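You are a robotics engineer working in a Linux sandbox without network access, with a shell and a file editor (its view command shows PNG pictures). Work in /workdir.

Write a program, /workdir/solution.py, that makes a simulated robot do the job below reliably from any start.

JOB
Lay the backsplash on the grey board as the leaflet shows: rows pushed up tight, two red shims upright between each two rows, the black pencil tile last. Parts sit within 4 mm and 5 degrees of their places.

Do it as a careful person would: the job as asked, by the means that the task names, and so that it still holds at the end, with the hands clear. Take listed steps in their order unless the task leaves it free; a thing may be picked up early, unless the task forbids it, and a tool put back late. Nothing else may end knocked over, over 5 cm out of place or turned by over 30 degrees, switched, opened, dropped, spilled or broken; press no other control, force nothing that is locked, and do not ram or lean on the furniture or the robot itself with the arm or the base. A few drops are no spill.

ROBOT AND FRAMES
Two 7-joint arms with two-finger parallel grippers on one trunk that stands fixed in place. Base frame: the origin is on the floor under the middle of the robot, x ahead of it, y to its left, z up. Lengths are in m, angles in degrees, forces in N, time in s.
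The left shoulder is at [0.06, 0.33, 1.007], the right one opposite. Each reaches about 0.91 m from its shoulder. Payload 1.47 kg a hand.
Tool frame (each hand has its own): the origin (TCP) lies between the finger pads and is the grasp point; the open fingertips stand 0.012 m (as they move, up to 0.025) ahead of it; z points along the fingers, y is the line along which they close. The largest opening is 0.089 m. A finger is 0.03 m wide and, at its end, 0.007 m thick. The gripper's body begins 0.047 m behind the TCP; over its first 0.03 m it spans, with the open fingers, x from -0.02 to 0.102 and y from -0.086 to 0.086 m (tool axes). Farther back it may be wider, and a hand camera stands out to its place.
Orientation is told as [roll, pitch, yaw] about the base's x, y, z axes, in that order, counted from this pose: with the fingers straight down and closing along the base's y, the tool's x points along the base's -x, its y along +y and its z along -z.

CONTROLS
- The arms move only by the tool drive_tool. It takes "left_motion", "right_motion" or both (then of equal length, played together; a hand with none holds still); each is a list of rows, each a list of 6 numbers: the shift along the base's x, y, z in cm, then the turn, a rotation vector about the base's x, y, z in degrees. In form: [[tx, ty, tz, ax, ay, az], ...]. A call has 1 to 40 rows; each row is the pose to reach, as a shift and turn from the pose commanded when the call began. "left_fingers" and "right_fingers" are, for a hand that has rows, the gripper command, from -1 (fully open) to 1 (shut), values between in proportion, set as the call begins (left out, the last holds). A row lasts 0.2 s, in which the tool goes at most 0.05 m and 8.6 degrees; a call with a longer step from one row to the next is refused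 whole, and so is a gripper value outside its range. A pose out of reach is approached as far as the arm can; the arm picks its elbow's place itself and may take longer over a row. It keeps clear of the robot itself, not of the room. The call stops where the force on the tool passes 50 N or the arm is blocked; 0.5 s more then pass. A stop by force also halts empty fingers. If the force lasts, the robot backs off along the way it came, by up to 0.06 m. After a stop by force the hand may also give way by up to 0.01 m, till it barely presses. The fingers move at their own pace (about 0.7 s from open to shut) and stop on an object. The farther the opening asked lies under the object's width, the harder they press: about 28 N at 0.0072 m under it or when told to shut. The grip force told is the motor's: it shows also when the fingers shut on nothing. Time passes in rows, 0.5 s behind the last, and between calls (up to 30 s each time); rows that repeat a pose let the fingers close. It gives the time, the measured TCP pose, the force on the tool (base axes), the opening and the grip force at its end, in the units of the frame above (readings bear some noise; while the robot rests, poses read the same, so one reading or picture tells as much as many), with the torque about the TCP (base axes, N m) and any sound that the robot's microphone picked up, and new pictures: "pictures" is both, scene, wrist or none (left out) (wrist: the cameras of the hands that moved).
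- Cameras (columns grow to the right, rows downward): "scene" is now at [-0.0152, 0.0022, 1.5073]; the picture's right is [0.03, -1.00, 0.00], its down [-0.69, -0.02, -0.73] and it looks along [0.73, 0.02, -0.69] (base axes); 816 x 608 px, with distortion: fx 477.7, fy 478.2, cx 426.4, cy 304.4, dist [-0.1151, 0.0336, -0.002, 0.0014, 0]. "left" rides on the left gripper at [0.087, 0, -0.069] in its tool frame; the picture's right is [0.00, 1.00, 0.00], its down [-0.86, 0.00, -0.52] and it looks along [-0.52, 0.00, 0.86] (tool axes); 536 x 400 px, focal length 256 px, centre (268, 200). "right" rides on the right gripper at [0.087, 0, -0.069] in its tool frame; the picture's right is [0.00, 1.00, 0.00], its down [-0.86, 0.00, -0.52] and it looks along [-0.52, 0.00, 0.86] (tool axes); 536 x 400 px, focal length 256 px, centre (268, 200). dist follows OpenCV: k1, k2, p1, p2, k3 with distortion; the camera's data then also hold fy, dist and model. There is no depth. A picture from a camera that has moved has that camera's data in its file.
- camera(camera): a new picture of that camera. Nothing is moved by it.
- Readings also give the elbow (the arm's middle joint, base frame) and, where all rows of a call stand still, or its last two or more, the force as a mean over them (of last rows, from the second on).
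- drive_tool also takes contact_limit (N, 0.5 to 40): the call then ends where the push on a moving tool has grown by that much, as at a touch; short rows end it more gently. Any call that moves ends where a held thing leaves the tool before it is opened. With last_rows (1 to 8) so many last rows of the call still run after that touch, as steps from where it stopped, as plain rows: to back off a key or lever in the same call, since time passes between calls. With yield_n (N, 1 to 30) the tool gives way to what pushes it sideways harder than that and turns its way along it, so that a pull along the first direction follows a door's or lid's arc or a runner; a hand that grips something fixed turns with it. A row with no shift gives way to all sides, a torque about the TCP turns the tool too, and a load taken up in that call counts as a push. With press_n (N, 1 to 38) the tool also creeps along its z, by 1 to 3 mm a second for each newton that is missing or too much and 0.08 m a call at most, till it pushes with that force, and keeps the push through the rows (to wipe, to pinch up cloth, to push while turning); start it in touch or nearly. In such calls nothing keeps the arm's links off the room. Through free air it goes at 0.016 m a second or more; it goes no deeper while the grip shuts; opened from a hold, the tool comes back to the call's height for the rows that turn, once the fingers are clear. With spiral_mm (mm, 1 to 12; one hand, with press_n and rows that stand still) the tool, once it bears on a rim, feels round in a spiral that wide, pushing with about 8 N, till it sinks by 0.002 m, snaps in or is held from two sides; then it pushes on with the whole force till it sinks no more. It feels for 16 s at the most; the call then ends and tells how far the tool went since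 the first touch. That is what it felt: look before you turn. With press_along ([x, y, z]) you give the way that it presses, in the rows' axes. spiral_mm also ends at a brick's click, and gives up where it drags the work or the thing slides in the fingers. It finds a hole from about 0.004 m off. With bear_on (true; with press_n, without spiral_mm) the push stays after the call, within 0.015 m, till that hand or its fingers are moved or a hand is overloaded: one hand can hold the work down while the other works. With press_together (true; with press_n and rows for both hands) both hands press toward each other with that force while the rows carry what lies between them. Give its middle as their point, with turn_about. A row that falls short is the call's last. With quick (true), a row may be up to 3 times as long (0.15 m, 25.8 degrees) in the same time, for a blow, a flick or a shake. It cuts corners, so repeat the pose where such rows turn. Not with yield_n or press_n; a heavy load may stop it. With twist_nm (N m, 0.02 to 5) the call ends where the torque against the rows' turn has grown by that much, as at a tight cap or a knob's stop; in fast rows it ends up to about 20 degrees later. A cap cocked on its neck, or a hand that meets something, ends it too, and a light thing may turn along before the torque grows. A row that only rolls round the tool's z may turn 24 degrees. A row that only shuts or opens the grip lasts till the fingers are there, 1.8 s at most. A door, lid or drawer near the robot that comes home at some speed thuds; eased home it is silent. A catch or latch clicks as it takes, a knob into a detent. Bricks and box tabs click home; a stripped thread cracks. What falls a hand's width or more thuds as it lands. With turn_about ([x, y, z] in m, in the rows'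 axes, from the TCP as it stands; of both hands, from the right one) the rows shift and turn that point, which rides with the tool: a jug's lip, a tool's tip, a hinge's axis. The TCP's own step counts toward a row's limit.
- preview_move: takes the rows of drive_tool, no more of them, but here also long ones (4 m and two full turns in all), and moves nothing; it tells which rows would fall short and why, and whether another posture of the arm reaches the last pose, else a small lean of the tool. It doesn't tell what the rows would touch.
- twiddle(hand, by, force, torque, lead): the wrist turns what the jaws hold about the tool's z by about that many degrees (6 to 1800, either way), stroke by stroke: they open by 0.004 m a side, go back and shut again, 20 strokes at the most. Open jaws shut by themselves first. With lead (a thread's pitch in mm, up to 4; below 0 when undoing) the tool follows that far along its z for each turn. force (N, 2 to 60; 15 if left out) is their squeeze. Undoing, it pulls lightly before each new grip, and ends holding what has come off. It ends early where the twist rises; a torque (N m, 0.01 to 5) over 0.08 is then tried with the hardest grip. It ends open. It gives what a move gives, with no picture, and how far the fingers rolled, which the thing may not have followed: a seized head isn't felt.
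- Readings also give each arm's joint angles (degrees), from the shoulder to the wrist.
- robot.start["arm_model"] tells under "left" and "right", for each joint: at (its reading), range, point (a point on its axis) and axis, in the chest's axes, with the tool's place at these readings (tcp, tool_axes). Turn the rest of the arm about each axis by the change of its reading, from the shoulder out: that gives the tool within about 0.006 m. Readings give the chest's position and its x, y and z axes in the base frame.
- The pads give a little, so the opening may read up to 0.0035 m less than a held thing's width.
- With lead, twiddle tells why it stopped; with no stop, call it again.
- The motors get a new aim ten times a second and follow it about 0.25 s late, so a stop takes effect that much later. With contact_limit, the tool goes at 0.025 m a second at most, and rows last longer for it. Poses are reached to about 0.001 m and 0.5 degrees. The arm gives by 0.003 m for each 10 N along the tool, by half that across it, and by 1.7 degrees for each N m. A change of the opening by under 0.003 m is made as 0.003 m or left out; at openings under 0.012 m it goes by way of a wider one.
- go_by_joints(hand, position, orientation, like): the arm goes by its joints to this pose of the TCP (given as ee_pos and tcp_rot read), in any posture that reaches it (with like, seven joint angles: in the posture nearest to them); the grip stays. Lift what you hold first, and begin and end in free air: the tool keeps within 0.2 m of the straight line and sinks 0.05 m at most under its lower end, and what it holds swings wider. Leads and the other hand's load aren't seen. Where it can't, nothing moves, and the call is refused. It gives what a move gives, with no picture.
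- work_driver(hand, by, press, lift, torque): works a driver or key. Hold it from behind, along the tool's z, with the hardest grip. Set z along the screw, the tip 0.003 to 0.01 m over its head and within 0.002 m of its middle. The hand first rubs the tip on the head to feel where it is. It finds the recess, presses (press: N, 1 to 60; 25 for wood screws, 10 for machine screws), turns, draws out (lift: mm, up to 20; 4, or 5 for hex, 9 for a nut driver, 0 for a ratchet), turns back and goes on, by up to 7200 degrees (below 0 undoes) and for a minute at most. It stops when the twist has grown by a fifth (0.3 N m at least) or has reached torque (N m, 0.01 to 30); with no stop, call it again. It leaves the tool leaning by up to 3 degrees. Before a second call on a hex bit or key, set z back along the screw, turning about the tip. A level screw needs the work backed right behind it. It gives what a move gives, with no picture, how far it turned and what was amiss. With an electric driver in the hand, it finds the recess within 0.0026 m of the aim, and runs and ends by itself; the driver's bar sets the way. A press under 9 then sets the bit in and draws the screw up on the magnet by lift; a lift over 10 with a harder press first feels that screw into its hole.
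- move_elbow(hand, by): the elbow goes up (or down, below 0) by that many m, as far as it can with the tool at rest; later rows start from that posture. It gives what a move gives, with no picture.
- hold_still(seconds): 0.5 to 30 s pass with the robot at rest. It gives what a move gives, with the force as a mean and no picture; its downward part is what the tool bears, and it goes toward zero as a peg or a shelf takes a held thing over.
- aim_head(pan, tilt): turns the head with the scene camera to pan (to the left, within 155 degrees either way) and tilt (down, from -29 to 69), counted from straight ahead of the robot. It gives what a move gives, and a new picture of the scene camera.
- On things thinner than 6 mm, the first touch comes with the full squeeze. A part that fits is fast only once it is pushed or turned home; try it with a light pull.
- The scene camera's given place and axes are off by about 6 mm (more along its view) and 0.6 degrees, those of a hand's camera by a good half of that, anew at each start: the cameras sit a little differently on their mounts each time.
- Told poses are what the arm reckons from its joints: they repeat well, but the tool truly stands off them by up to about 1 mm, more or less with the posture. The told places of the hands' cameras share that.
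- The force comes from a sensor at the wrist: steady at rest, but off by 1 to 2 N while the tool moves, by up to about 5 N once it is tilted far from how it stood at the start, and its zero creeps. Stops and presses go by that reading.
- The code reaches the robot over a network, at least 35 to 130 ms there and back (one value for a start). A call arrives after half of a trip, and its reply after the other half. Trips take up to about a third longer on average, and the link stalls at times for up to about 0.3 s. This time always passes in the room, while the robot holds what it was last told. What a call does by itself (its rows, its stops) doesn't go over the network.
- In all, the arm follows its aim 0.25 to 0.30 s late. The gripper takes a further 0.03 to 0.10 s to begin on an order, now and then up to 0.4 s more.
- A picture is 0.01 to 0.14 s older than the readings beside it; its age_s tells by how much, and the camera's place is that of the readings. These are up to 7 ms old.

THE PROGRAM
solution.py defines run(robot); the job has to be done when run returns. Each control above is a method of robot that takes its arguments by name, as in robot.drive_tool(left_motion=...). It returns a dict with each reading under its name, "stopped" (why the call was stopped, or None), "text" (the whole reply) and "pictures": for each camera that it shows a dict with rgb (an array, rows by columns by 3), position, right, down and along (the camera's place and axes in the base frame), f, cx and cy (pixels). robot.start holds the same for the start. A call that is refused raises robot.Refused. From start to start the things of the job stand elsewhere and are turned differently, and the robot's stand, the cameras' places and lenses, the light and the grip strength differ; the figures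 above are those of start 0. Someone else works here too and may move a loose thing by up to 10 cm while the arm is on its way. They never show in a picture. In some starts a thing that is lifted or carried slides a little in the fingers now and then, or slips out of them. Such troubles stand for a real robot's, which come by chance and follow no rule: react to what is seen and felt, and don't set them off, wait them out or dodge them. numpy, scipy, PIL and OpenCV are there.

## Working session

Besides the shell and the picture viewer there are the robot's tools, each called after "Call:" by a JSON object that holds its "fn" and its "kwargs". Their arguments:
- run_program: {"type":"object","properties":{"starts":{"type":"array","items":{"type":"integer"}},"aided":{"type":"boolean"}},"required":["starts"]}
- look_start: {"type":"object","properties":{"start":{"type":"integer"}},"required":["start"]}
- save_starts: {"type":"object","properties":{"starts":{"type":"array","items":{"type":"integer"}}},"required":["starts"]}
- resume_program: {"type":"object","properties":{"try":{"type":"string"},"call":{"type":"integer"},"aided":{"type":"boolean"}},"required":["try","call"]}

Start 0 reads:
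t: 0.0
left_ee_pos: [0.4375, 0.1524, 1.0349]
left_tcp_rot: [0.0, 0.0, -0.1]
left_ft_force: [0.0, 0.0, 0.0]
left_moment: [0.0, 0.0, 0.0]
left_grip_width: 0.0888
left_gripper_force: 0.0
left_joint angles: [40.0, -12.4, -13.4, 118.5, -3.0, 73.5, -152.3]
left_elbow: [0.058, 0.348, 1.304]
right_ee_pos: [0.3361, -0.6191, 1.073]
right_tcp_rot: [0.0, 0.1, 0.0]
right_ft_force: [0.0, 0.0, 0.0]
right_moment: [0.0, 0.0, 0.0]
right_grip_width: 0.0888
right_gripper_force: 0.1
right_joint angles: [-55.0, -15.4, 7.5, 115.3, 2.0, 80.0, 131.9]
right_elbow: [0.0499, -0.3028, 1.3029]
chest position: [0.0, 0.0002, 1.007]
chest axes: [[1.0, -0.0004, 0.0], [0.0004, 1.0, 0.0], [0.0, 0.0, 1.0]]
head pan, tilt: [1.5, 43.4]
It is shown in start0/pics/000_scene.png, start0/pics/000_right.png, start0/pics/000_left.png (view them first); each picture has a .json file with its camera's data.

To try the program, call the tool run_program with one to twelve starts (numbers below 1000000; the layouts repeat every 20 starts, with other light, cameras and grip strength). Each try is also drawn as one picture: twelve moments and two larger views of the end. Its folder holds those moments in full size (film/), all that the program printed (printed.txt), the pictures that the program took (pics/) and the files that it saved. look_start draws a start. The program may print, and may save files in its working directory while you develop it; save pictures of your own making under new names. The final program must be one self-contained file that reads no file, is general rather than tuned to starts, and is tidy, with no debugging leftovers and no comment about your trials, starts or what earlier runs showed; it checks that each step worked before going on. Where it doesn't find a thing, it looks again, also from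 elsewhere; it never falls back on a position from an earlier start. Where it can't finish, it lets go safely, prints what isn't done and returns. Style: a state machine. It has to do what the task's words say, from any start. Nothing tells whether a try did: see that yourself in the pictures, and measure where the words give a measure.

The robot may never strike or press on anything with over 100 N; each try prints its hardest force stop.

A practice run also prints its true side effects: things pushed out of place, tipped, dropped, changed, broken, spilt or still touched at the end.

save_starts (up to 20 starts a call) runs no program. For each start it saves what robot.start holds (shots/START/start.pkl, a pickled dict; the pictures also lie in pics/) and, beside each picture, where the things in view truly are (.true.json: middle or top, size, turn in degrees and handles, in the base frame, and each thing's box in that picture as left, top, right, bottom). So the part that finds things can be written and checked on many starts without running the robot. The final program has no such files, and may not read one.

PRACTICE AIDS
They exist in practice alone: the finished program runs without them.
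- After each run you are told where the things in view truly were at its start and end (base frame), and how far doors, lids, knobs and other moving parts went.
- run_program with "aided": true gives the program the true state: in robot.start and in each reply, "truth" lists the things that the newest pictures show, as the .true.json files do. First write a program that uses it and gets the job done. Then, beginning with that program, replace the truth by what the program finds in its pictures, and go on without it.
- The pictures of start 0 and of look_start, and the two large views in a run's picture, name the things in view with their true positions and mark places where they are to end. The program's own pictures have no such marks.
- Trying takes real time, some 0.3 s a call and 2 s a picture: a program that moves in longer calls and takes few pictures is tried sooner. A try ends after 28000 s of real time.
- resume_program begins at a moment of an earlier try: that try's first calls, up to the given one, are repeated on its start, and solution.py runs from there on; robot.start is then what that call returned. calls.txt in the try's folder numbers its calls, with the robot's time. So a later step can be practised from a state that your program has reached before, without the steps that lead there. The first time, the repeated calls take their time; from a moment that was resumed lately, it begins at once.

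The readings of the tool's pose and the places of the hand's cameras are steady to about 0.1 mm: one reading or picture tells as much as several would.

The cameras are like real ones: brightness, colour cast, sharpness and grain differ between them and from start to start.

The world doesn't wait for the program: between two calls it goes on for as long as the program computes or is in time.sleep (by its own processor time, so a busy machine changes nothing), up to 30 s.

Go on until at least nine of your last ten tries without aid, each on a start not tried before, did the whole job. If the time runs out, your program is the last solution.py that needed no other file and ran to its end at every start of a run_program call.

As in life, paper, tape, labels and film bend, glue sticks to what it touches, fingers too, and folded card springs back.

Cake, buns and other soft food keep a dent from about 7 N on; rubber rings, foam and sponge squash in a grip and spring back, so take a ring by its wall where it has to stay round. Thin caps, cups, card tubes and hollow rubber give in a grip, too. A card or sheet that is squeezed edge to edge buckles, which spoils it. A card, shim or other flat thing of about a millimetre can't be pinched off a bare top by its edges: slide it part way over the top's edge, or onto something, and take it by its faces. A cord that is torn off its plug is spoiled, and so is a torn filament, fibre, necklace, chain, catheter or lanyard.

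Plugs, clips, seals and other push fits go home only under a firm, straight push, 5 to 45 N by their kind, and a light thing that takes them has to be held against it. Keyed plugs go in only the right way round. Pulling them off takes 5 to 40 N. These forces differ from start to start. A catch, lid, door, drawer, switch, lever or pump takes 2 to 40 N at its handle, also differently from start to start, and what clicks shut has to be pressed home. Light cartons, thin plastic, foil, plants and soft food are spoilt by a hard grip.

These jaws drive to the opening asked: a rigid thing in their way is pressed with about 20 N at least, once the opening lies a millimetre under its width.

```bash
cd /workdir; ls -laR . | head -50; cat start0/pics/*.json; nproc; free -g; python3 -c "import cv2, scipy, numpy; print(cv2.__version__, scipy.__version__, numpy.__version__)"
```

```text
.:
total 16
drwxr-xr-x  4 agent agent 4096 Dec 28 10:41 .
drwxr-xr-x 22 root  root  4096 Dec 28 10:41 ..
drwxr-xr-x  2 agent agent 4096 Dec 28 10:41 pics
drwxr-xr-x  3 agent agent 4096 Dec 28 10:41 start0

./pics:
total 8
drwxr-xr-x 2 agent agent 4096 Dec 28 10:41 .
drwxr-xr-x 4 agent agent 4096 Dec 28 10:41 ..

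./start0:
total 12
drwxr-xr-x 3 agent agent 4096 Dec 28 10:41 .
drwxr-xr-x 4 agent agent 4096 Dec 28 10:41 ..
drwxr-xr-x 2 agent agent 4096 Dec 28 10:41 pics

./start0/pics:
total 1304
drwxr-xr-x 2 agent agent   4096 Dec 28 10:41 .
drwxr-xr-x 3 agent agent   4096 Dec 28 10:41 ..
-rw-r--r-- 1 agent agent    191 Jan  1  1970 000_left.json
-rw-r--r-- 1 agent agent 277817 Jan  1  1970 000_left.png
-rw-r--r-- 1 agent agent    196 Jan  1  1970 000_right.json
-rw-r--r-- 1 agent agent 258350 Jan  1  1970 000_right.png
-rw-r--r-- 1 agent agent    277 Jan  1  1970 000_scene.json
-rw-r--r-- 1 agent agent 771092 Jan  1  1970 000_scene.png
{"position": [0.3495, 0.1524, 1.1048], "right": [0.001, 1.0, 0.0006], "down": [0.8556, -0.0011, 0.5176], "along": [0.5176, -0.0, -0.8556], "f": 256.1, "cx": 268.0, "cy": 200.0, "age_s": 0.03}{"position": [0.2498, -0.6185, 1.1423], "right": [0.0002, 1.0, 0.0014], "down": [0.8563, -0.0009, 0.5165], "along": [0.5165, 0.0011, -0.8563], "f": 256.1, "cx": 268.0, "cy": 200.0, "age_s": 0.031}{"position": [-0.0152, 0.0022, 1.5073], "right": [0.0252, -0.9997, 0.0], "down": [-0.6868, -0.0173, -0.7266], "along": [0.7264, 0.0183, -0.6871], "f": 477.7, "cx": 426.4, "cy": 304.4, "fy": 478.2, "dist": [-0.1151, 0.0336, -0.002, 0.0014, 0], "model": "radial", "age_s": 0.032}2
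               total        used        free      shared  buff/cache   available
Mem:               3           0           3           0           0           3
Swap:              0           0           0
4.12.0 1.16.1 2.3.5
```

View /workdir/start0/pics/000_scene.png

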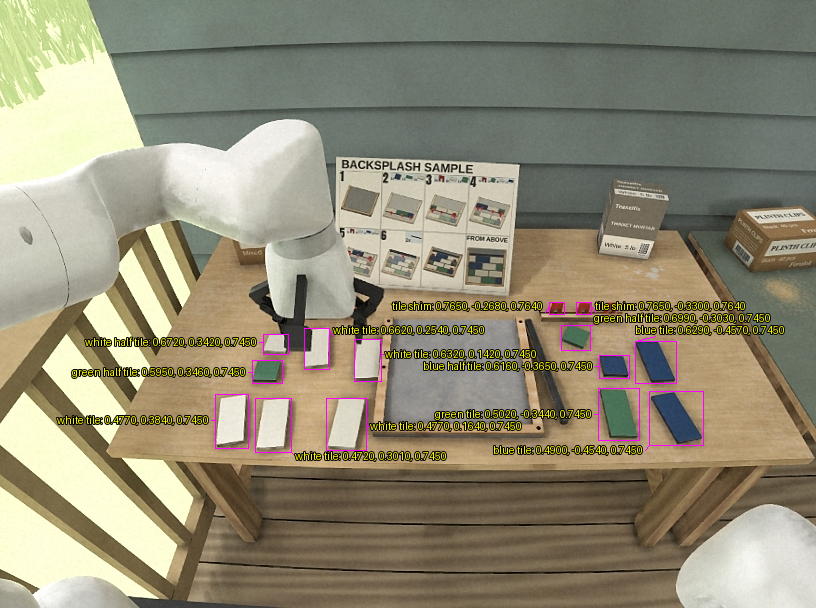

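View /workdir/start0/pics/000_right.png

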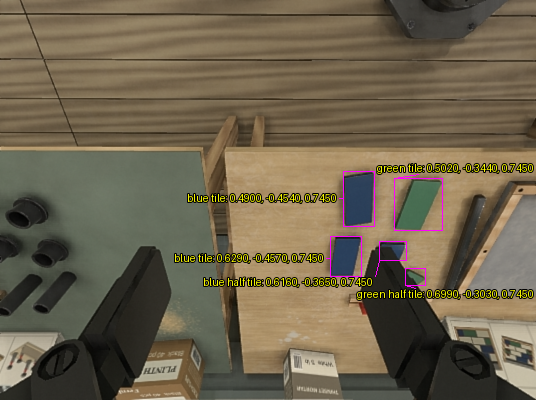

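View /workdir/start0/pics/000_left.png

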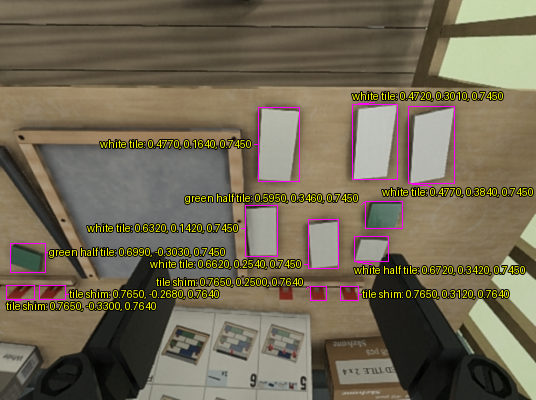

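Call:
{"fn": "save_starts", "kwargs": {"starts": [0,1,2,3,4,5,6,7,8,9,10,11,12,13,14,15,16,17,18,19]}}

```text
shots/0: start.pkl, pics/000_scene.true.json, pics/000_right.true.json, pics/000_left.true.json
shots/1: start.pkl, pics/000_scene.true.json, pics/000_right.true.json, pics/000_left.true.json
shots/2: start.pkl, pics/000_scene.true.json, pics/000_right.true.json, pics/000_left.true.json
shots/3: start.pkl, pics/000_scene.true.json, pics/000_right.true.json, pics/000_left.true.json
shots/4: start.pkl, pics/000_scene.true.json, pics/000_right.true.json, pics/000_left.true.json
shots/5: start.pkl, pics/000_scene.true.json, pics/000_right.true.json, pics/000_left.true.json
shots/6: start.pkl, pics/000_scene.true.json, pics/000_right.true.json, pics/000_left.true.json
shots/7: start.pkl, pics/000_scene.true.json, pics/000_right.true.json, pics/000_left.true.json
shots/8: start.pkl, pics/000_scene.true.json, pics/000_right.true.json, pics/000_left.true.json
shots/9: start.pkl, pics/000_scene.true.json, pics/000_right.true.json, pics/000_left.true.json
shots/10: start.pkl, pics/000_scene.true.json, pics/000_right.true.json, pics/000_left.true.json
shots/11: start.pkl, pics/000_scene.true.json, pics/000_right.true.json, pics/000_left.true.json
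shots/12: start.pkl, pics/000_scene.true.json, pics/000_right.true.json, pics/000_left.true.json
shots/13: start.pkl, pics/000_scene.true.json, pics/000_right.true.json, pics/000_left.true.json
shots/14: start.pkl, pics/000_scene.true.json, pics/000_right.true.json, pics/000_left.true.json
shots/15: start.pkl, pics/000_scene.true.json, pics/000_right.true.json, pics/000_left.true.json
shots/16: start.pkl, pics/000_scene.true.json, pics/000_right.true.json, pics/000_left.true.json
shots/17: start.pkl, pics/000_scene.true.json, pics/000_right.true.json, pics/000_left.true.json
shots/18: start.pkl, pics/000_scene.true.json, pics/000_right.true.json, pics/000_left.true.json
shots/19: start.pkl, pics/000_scene.true.json, pics/000_right.true.json, pics/000_left.true.json
```

```bash
cd /workdir; ls -R shots/0; python3 -c "
import json,pickle
for c in ['scene','left','right']:
    print(c)
    d=json.load(open(f'shots/0/pics/000_{c}.true.json'))
    for x in (d if isinstance(d,list) else d.items()): print(x)
s=pickle.load(open('shots/0/start.pkl','rb'))
for k,v in s.items():
    if k!='pictures': print(k,v)
    else:
        for c,p in v.items(): print(c,{a:(b if a!='rgb' else b.shape) for a,b in p.items()})
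"
```

```text
shots/0:
pics
start.pkl

shots/0/pics:
000_left.json
000_left.png
000_left.true.json
000_right.json
000_right.png
000_right.true.json
000_scene.json
000_scene.png
000_scene.true.json
scene
('time_s', 0.0)
('things', [{'name': 'white tile', 'centre': [0.477, 0.164, 0.745], 'size': [0.105, 0.05, 0.01], 'yaw': -4.0, 'tilt': 0, 'foot_top_z': [0.74, 0.75], 'box': [326, 398, 366, 450]}, {'name': 'green tile', 'centre': [0.502, -0.344, 0.745], 'size': [0.105, 0.05, 0.01], 'yaw': -3.0, 'tilt': 0, 'foot_top_z': [0.74, 0.75], 'box': [598, 388, 639, 440]}, {'name': 'blue half tile', 'centre': [0.616, -0.365, 0.745], 'size': [0.05, 0.05, 0.01], 'yaw': -2.0, 'tilt': 0, 'foot_top_z': [0.74, 0.75], 'box': [599, 355, 629, 378]}, {'name': 'green half tile', 'centre': [0.595, 0.346, 0.745], 'size': [0.05, 0.05, 0.01], 'yaw': -178.0, 'tilt': 0, 'foot_top_z': [0.74, 0.75], 'box': [252, 360, 282, 383]}, {'name': 'white tile', 'centre': [0.662, 0.254, 0.745], 'size': [0.105, 0.05, 0.01], 'yaw': 9.0, 'tilt': 0, 'foot_top_z': [0.74, 0.75], 'box': [304, 328, 329, 369]}, {'name': 'white tile', 'centre': [0.477, 0.384, 0.745], 'size': [0.105, 0.05, 0.01], 'yaw': 13.0, 'tilt': 0, 'foot_top_z': [0.74, 0.75], 'box': [215, 394, 248, 448]}, {'name': 'tile shim', 'centre': [0.765, 0.312, 0.764], 'size': [0.026, 0.004, 0.04], 'yaw': -90.0, 'tilt': 0, 'foot_top_z': [0.744, 0.784]}, {'name': 'tile shim', 'centre': [0.765, -0.268, 0.764], 'size': [0.026, 0.004, 0.04], 'yaw': -90.0, 'tilt': 0, 'foot_top_z': [0.744, 0.784], 'box': [549, 302, 564, 314]}, {'name': 'blue tile', 'centre': [0.629, -0.457, 0.745], 'size': [0.105, 0.05, 0.01], 'yaw': 1.0, 'tilt': 0, 'foot_top_z': [0.74, 0.75], 'box': [635, 341, 676, 383]}, {'name': 'white tile', 'centre': [0.472, 0.301, 0.745], 'size': [0.105, 0.05, 0.01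], 'yaw': 7.0, 'tilt': 0, 'foot_top_z': [0.74, 0.75], 'box': [255, 398, 291, 452]}, {'name': 'green half tile', 'centre': [0.699, -0.303, 0.745], 'size': [0.05, 0.05, 0.01], 'yaw': -120.0, 'tilt': 0, 'foot_top_z': [0.74, 0.75], 'box': [561, 325, 590, 350]}, {'name': 'tile shim', 'centre': [0.765, 0.25, 0.764], 'size': [0.026, 0.004, 0.04], 'yaw': -90.0, 'tilt': 0, 'foot_top_z': [0.744, 0.784]}, {'name': 'tile shim', 'centre': [0.765, -0.33, 0.764], 'size': [0.026, 0.004, 0.04], 'yaw': -90.0, 'tilt': 0, 'foot_top_z': [0.744, 0.784], 'box': [576, 302, 591, 314]}, {'name': 'white half tile', 'centre': [0.672, 0.342, 0.745], 'size': [0.05, 0.05, 0.01], 'yaw': -2.0, 'tilt': 0, 'foot_top_z': [0.74, 0.75], 'box': [263, 334, 288, 354]}, {'name': 'blue tile', 'centre': [0.49, -0.454, 0.745], 'size': [0.105, 0.05, 0.01], 'yaw': 10.0, 'tilt': 0, 'foot_top_z': [0.74, 0.75], 'box': [649, 391, 703, 445]}, {'name': 'white tile', 'centre': [0.632, 0.142, 0.745], 'size': [0.105, 0.05, 0.01], 'yaw': 3.0, 'tilt': 0, 'foot_top_z': [0.74, 0.75], 'box': [354, 339, 381, 381]}])
left
('time_s', 0.0)
('things', [{'name': 'white tile', 'centre': [0.477, 0.164, 0.745], 'size': [0.105, 0.05, 0.01], 'yaw': -4.0, 'tilt': 0, 'foot_top_z': [0.74, 0.75], 'box': [258, 107, 299, 181]}, {'name': 'green tile', 'centre': [0.502, -0.344, 0.745], 'size': [0.105, 0.05, 0.01], 'yaw': -3.0, 'tilt': 0, 'foot_top_z': [0.74, 0.75]}, {'name': 'blue half tile', 'centre': [0.616, -0.365, 0.745], 'size': [0.05, 0.05, 0.01], 'yaw': -2.0, 'tilt': 0, 'foot_top_z': [0.74, 0.75]}, {'name': 'green half tile', 'centre': [0.595, 0.346, 0.745], 'size': [0.05, 0.05, 0.01], 'yaw': -178.0, 'tilt': 0, 'foot_top_z': [0.74, 0.75], 'box': [365, 201, 402, 228]}, {'name': 'white tile', 'centre': [0.662, 0.254, 0.745], 'size': [0.105, 0.05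, 0.01], 'yaw': 9.0, 'tilt': 0, 'foot_top_z': [0.74, 0.75], 'box': [308, 219, 338, 268]}, {'name': 'white tile', 'centre': [0.477, 0.384, 0.745], 'size': [0.105, 0.05, 0.01], 'yaw': 13.0, 'tilt': 0, 'foot_top_z': [0.74, 0.75], 'box': [408, 106, 454, 183]}, {'name': 'tile shim', 'centre': [0.765, 0.312, 0.764], 'size': [0.026, 0.004, 0.04], 'yaw': -90.0, 'tilt': 0, 'foot_top_z': [0.744, 0.784], 'box': [340, 286, 358, 300]}, {'name': 'tile shim', 'centre': [0.765, -0.268, 0.764], 'size': [0.026, 0.004, 0.04], 'yaw': -90.0, 'tilt': 0, 'foot_top_z': [0.744, 0.784], 'box': [39, 285, 65, 299]}, {'name': 'blue tile', 'centre': [0.629, -0.457, 0.745], 'size': [0.105, 0.05, 0.01], 'yaw': 1.0, 'tilt': 0, 'foot_top_z': [0.74, 0.75]}, {'name': 'white tile', 'centre': [0.472, 0.301, 0.745], 'size': [0.105, 0.05, 0.01], 'yaw': 7.0, 'tilt': 0, 'foot_top_z': [0.74, 0.75], 'box': [352, 104, 397, 179]}, {'name': 'green half tile', 'centre': [0.699, -0.303, 0.745], 'size': [0.05, 0.05, 0.01], 'yaw': -120.0, 'tilt': 0, 'foot_top_z': [0.74, 0.75], 'box': [10, 243, 45, 272]}, {'name': 'tile shim', 'centre': [0.765, 0.25, 0.764], 'size': [0.026, 0.004, 0.04], 'yaw': -90.0, 'tilt': 0, 'foot_top_z': [0.744, 0.784], 'box': [310, 286, 326, 300]}, {'name': 'tile shim', 'centre': [0.765, -0.33, 0.764], 'size': [0.026, 0.004, 0.04], 'yaw': -90.0, 'tilt': 0, 'foot_top_z': [0.744, 0.784], 'box': [6, 285, 34, 299]}, {'name': 'white half tile', 'centre': [0.672, 0.342, 0.745], 'size': [0.05, 0.05, 0.01], 'yaw': -2.0, 'tilt': 0, 'foot_top_z': [0.74, 0.75], 'box': [354, 236, 388, 261]}, {'name': 'blue tile', 'centre': [0.49, -0.454, 0.745], 'size': [0.105, 0.05, 0.01], 'yaw': 10.0, 'tilt': 0, 'foot_top_z': [0.74, 0.75]}, {'name': 'white tile', 'centre': [0.632, 0.142, 0.745], 'size': [0.105, 0.05, 0.01], 'yaw':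 3.0, 'tilt': 0, 'foot_top_z': [0.74, 0.75], 'box': [245, 205, 277, 256]}])
right
('time_s', 0.0)
('things', [{'name': 'white tile', 'centre': [0.477, 0.164, 0.745], 'size': [0.105, 0.05, 0.01], 'yaw': -4.0, 'tilt': 0, 'foot_top_z': [0.74, 0.75]}, {'name': 'green tile', 'centre': [0.502, -0.344, 0.745], 'size': [0.105, 0.05, 0.01], 'yaw': -3.0, 'tilt': 0, 'foot_top_z': [0.74, 0.75], 'box': [394, 178, 442, 230]}, {'name': 'blue half tile', 'centre': [0.616, -0.365, 0.745], 'size': [0.05, 0.05, 0.01], 'yaw': -2.0, 'tilt': 0, 'foot_top_z': [0.74, 0.75], 'box': [379, 241, 406, 260]}, {'name': 'green half tile', 'centre': [0.595, 0.346, 0.745], 'size': [0.05, 0.05, 0.01], 'yaw': -178.0, 'tilt': 0, 'foot_top_z': [0.74, 0.75]}, {'name': 'white tile', 'centre': [0.662, 0.254, 0.745], 'size': [0.105, 0.05, 0.01], 'yaw': 9.0, 'tilt': 0, 'foot_top_z': [0.74, 0.75]}, {'name': 'white tile', 'centre': [0.477, 0.384, 0.745], 'size': [0.105, 0.05, 0.01], 'yaw': 13.0, 'tilt': 0, 'foot_top_z': [0.74, 0.75]}, {'name': 'tile shim', 'centre': [0.765, 0.312, 0.764], 'size': [0.026, 0.004, 0.04], 'yaw': -90.0, 'tilt': 0, 'foot_top_z': [0.744, 0.784]}, {'name': 'tile shim', 'centre': [0.765, -0.268, 0.764], 'size': [0.026, 0.004, 0.04], 'yaw': -90.0, 'tilt': 0, 'foot_top_z': [0.744, 0.784]}, {'name': 'blue tile', 'centre': [0.629, -0.457, 0.745], 'size': [0.105, 0.05, 0.01], 'yaw': 1.0, 'tilt': 0, 'foot_top_z': [0.74, 0.75], 'box': [330, 236, 361, 276]}, {'name': 'white tile', 'centre': [0.472, 0.301, 0.745], 'size': [0.105, 0.05, 0.01], 'yaw': 7.0, 'tilt': 0, 'foot_top_z': [0.74, 0.75]}, {'name': 'green half tile', 'centre': [0.699, -0.303, 0.745], 'size': [0.05, 0.05, 0.01], 'yaw': -120.0, 'tilt': 0, 'foot_top_z': [0.74, 0.75], 'box': [405, 268, 425, 285]}, {'name': 'tile shim', 'centre': [0.765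, 0.25, 0.764], 'size': [0.026, 0.004, 0.04], 'yaw': -90.0, 'tilt': 0, 'foot_top_z': [0.744, 0.784]}, {'name': 'tile shim', 'centre': [0.765, -0.33, 0.764], 'size': [0.026, 0.004, 0.04], 'yaw': -90.0, 'tilt': 0, 'foot_top_z': [0.744, 0.784]}, {'name': 'white half tile', 'centre': [0.672, 0.342, 0.745], 'size': [0.05, 0.05, 0.01], 'yaw': -2.0, 'tilt': 0, 'foot_top_z': [0.74, 0.75]}, {'name': 'blue tile', 'centre': [0.49, -0.454, 0.745], 'size': [0.105, 0.05, 0.01], 'yaw': 10.0, 'tilt': 0, 'foot_top_z': [0.74, 0.75], 'box': [343, 171, 374, 226]}, {'name': 'white tile', 'centre': [0.632, 0.142, 0.745], 'size': [0.105, 0.05, 0.01], 'yaw': 3.0, 'tilt': 0, 'foot_top_z': [0.74, 0.75]}])
stopped None
text t: 0.0
left_ee_pos: [0.4375, 0.1524, 1.0349]
left_tcp_rot: [0.0, 0.0, -0.1]
left_ft_force: [0.0, 0.0, 0.0]
left_moment: [0.0, 0.0, 0.0]
left_grip_width: 0.0888
left_gripper_force: 0.0
left_joint angles: [40.0, -12.4, -13.4, 118.5, -3.0, 73.5, -152.3]
left_elbow: [0.058, 0.348, 1.304]
right_ee_pos: [0.3361, -0.6191, 1.073]
right_tcp_rot: [0.0, 0.1, 0.0]
right_ft_force: [0.0, 0.0, 0.0]
right_moment: [0.0, 0.0, 0.0]
right_grip_width: 0.0888
right_gripper_force: 0.1
right_joint angles: [-55.0, -15.4, 7.5, 115.3, 2.0, 80.0, 131.9]
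right_elbow: [0.0499, -0.3028, 1.3029]
chest position: [0.0, 0.0002, 1.007]
chest axes: [[1.0, -0.0004, 0.0], [0.0004, 1.0, 0.0], [0.0, 0.0, 1.0]]
head pan, tilt: [1.5, 43.4]
t 0.0
left_ee_pos [0.4375, 0.1524, 1.0349]
left_tcp_rot [0.0, 0.0, -0.1]
left_ft_force [0.0, 0.0, 0.0]
left_moment [0.0, 0.0, 0.0]
left_grip_width 0.0888
left_gripper_force 0.0
left_joint angles [40.0, -12.4, -13.4, 118.5, -3.0, 73.5, -152.3]
left_elbow [0.058, 0.348, 1.304]
right_ee_pos [0.3361, -0.6191, 1.073]
right_tcp_rot [0.0, 0.1, 0.0]
right_ft_force [0.0, 0.0, 0.0]
right_moment [0.0, 0.0, 0.0]
right_grip_width 0.0888
right_gripper_force 0.1
right_joint angles [-55.0, -15.4, 7.5, 115.3, 2.0, 80.0, 131.9]
right_elbow [0.0499, -0.3028, 1.3029]
chest position [0.0, 0.0002, 1.007]
chest axes [[1.0, -0.0004, 0.0], [0.0004, 1.0, 0.0], [0.0, 0.0, 1.0]]
head pan, tilt [1.5, 43.4]
scene {'position': array([-0.0152,  0.0022,  1.5073]), 'right': array([ 0.0252, -0.9997,  0.    ]), 'down': array([-0.6868, -0.0173, -0.7266]), 'along': array([ 0.7264,  0.0183, -0.6871]), 'f': 477.7, 'cx': 426.4, 'cy': 304.4, 'fy': 478.2, 'dist': array([-0.1151,  0.0336, -0.002 ,  0.0014,  0.    ]), 'model': 'radial', 'age_s': 0.032, 'rgb': (608, 816, 3)}
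right {'position': array([ 0.2498, -0.6185,  1.1423]), 'right': array([2.0e-04, 1.0e+00, 1.4e-03]), 'down': array([ 0.8563, -0.0009,  0.5165]), 'along': array([ 0.5165,  0.0011, -0.8563]), 'f': 256.1, 'cx': 268.0, 'cy': 200.0, 'age_s': 0.031, 'rgb': (400, 536, 3)}
left {'position': array([0.3495, 0.1524, 1.1048]), 'right': array([1.e-03, 1.e+00, 6.e-04]), 'down': array([ 0.8556, -0.0011,  0.5176]), 'along': array([ 0.5176, -0.    , -0.8556]), 'f': 256.1, 'cx': 268.0, 'cy': 200.0, 'age_s': 0.03, 'rgb': (400, 536, 3)}
arm_model {'left': {'at': [40.03, -12.42, -13.43, 118.52, -2.99, 73.55, -152.28], 'range': [[-175.0, 175.0], [-116.0, 118.0], [-175.0, 175.0], [-3.0, 181.0], [-175.0, 175.0], [-95.0, 178.0], [-175.0, 175.0]], 'point': [[0.06, 0.33, 0.0], [0.06, 0.33, 0.0], [0.0117, 0.3705, 0.2861], [0.0578, 0.3478, 0.2971], [0.3698, 0.1882, 0.2746], [0.3698, 0.1882, 0.2746], [0.4371, 0.1528, 0.1777]], 'axis': [[0.0, 0.0, -1.0], [0.6432, 0.7657, 0.0], [0.1647, -0.1384, -0.9766], [0.4519, 0.8907, -0.05], [-0.849, 0.4466, 0.2825], [0.4656, 0.885, 0.0001], [-0.0007, 0.0002, 1.0]], 'slides': [False, False, False, False, False, False, False], 'tcp': [0.4372, 0.1528, 0.0279], 'tool_axes': [[-1.0, 0.0005, -0.0007], [0.0005, 1.0, -0.0002], [0.0007, -0.0002, -1.0]]}, 'right': {'at': [-55.02, -15.42, 7.54, 115.34, 2.0, 80.0, 131.9], 'range': [[-175.0, 175.0], [-116.0, 118.0], [-175.0, 175.0], [-3.0, 181.0], [-175.0, 175.0], [-95.0, 178.0], [-175.0, 175.0]], 'point': [[0.06, -0.33, 0.0], [0.06, -0.33, 0.0], [0.0153, -0.2662, 0.2825], [0.0497, -0.3033, 0.2963], [0.286, -0.5626, 0.3128], [0.286, -0.5626, 0.3128], [0.3367, -0.6191, 0.2158]], 'axis': [[0.0, 0.0, 1.0], [0.8194, 0.5733, 0.0], [-0.1524, 0.2178, 0.964], [0.7398, 0.672, -0.0349], [0.6576, -0.733, -0.1743], [0.7443, 0.6678, -0.0005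], [-0.0009, 0.0002, -1.0]], 'slides': [False, False, False, False, False, False, False], 'tcp': [0.3366, -0.6191, 0.066], 'tool_axes': [[-1.0, -0.0001, 0.0009], [-0.0001, 1.0, 0.0002], [-0.0009, 0.0002, -1.0]]}}
```

```bash
cd /workdir; mkdir -p v; cat > mont.py <<'E'
import sys,cv2,numpy as np
def mont(files,out,cols=2,scale=1.0,crop=None):
    ims=[]
    for f in files:
        im=cv2.imread(f) if isinstance(f,str) else f
        if crop: im=im[crop[1]:crop[3],crop[0]:crop[2]]
        if scale!=1: im=cv2.resize(im,None,fx=scale,fy=scale,interpolation=cv2.INTER_CUBIC if scale>1 else cv2.INTER_AREA)
        ims.append(im)
    h=max(i.shape[0] for i in ims);w=max(i.shape[1] for i in ims)
    rows=(len(ims)+cols-1)//cols
    M=np.zeros((rows*h,cols*w,3),np.uint8)
    for k,i in enumerate(ims):
        M[(k//cols)*h:(k//cols)*h+i.shape[0],(k%cols)*w:(k%cols)*w+i.shape[1]]=i
    cv2.imwrite(out,M)
E
python3 -c "
from mont import *
mont(['shots/0/pics/000_scene.png'],'v/a.png',1,4,(320,140,640,460))
for k in range(5):
    mont([f'shots/{i}/pics/000_scene.png' for i in range(4*k,4*k+4)],f'v/m{k}.png',2)
"
```

```text
(no output)
```

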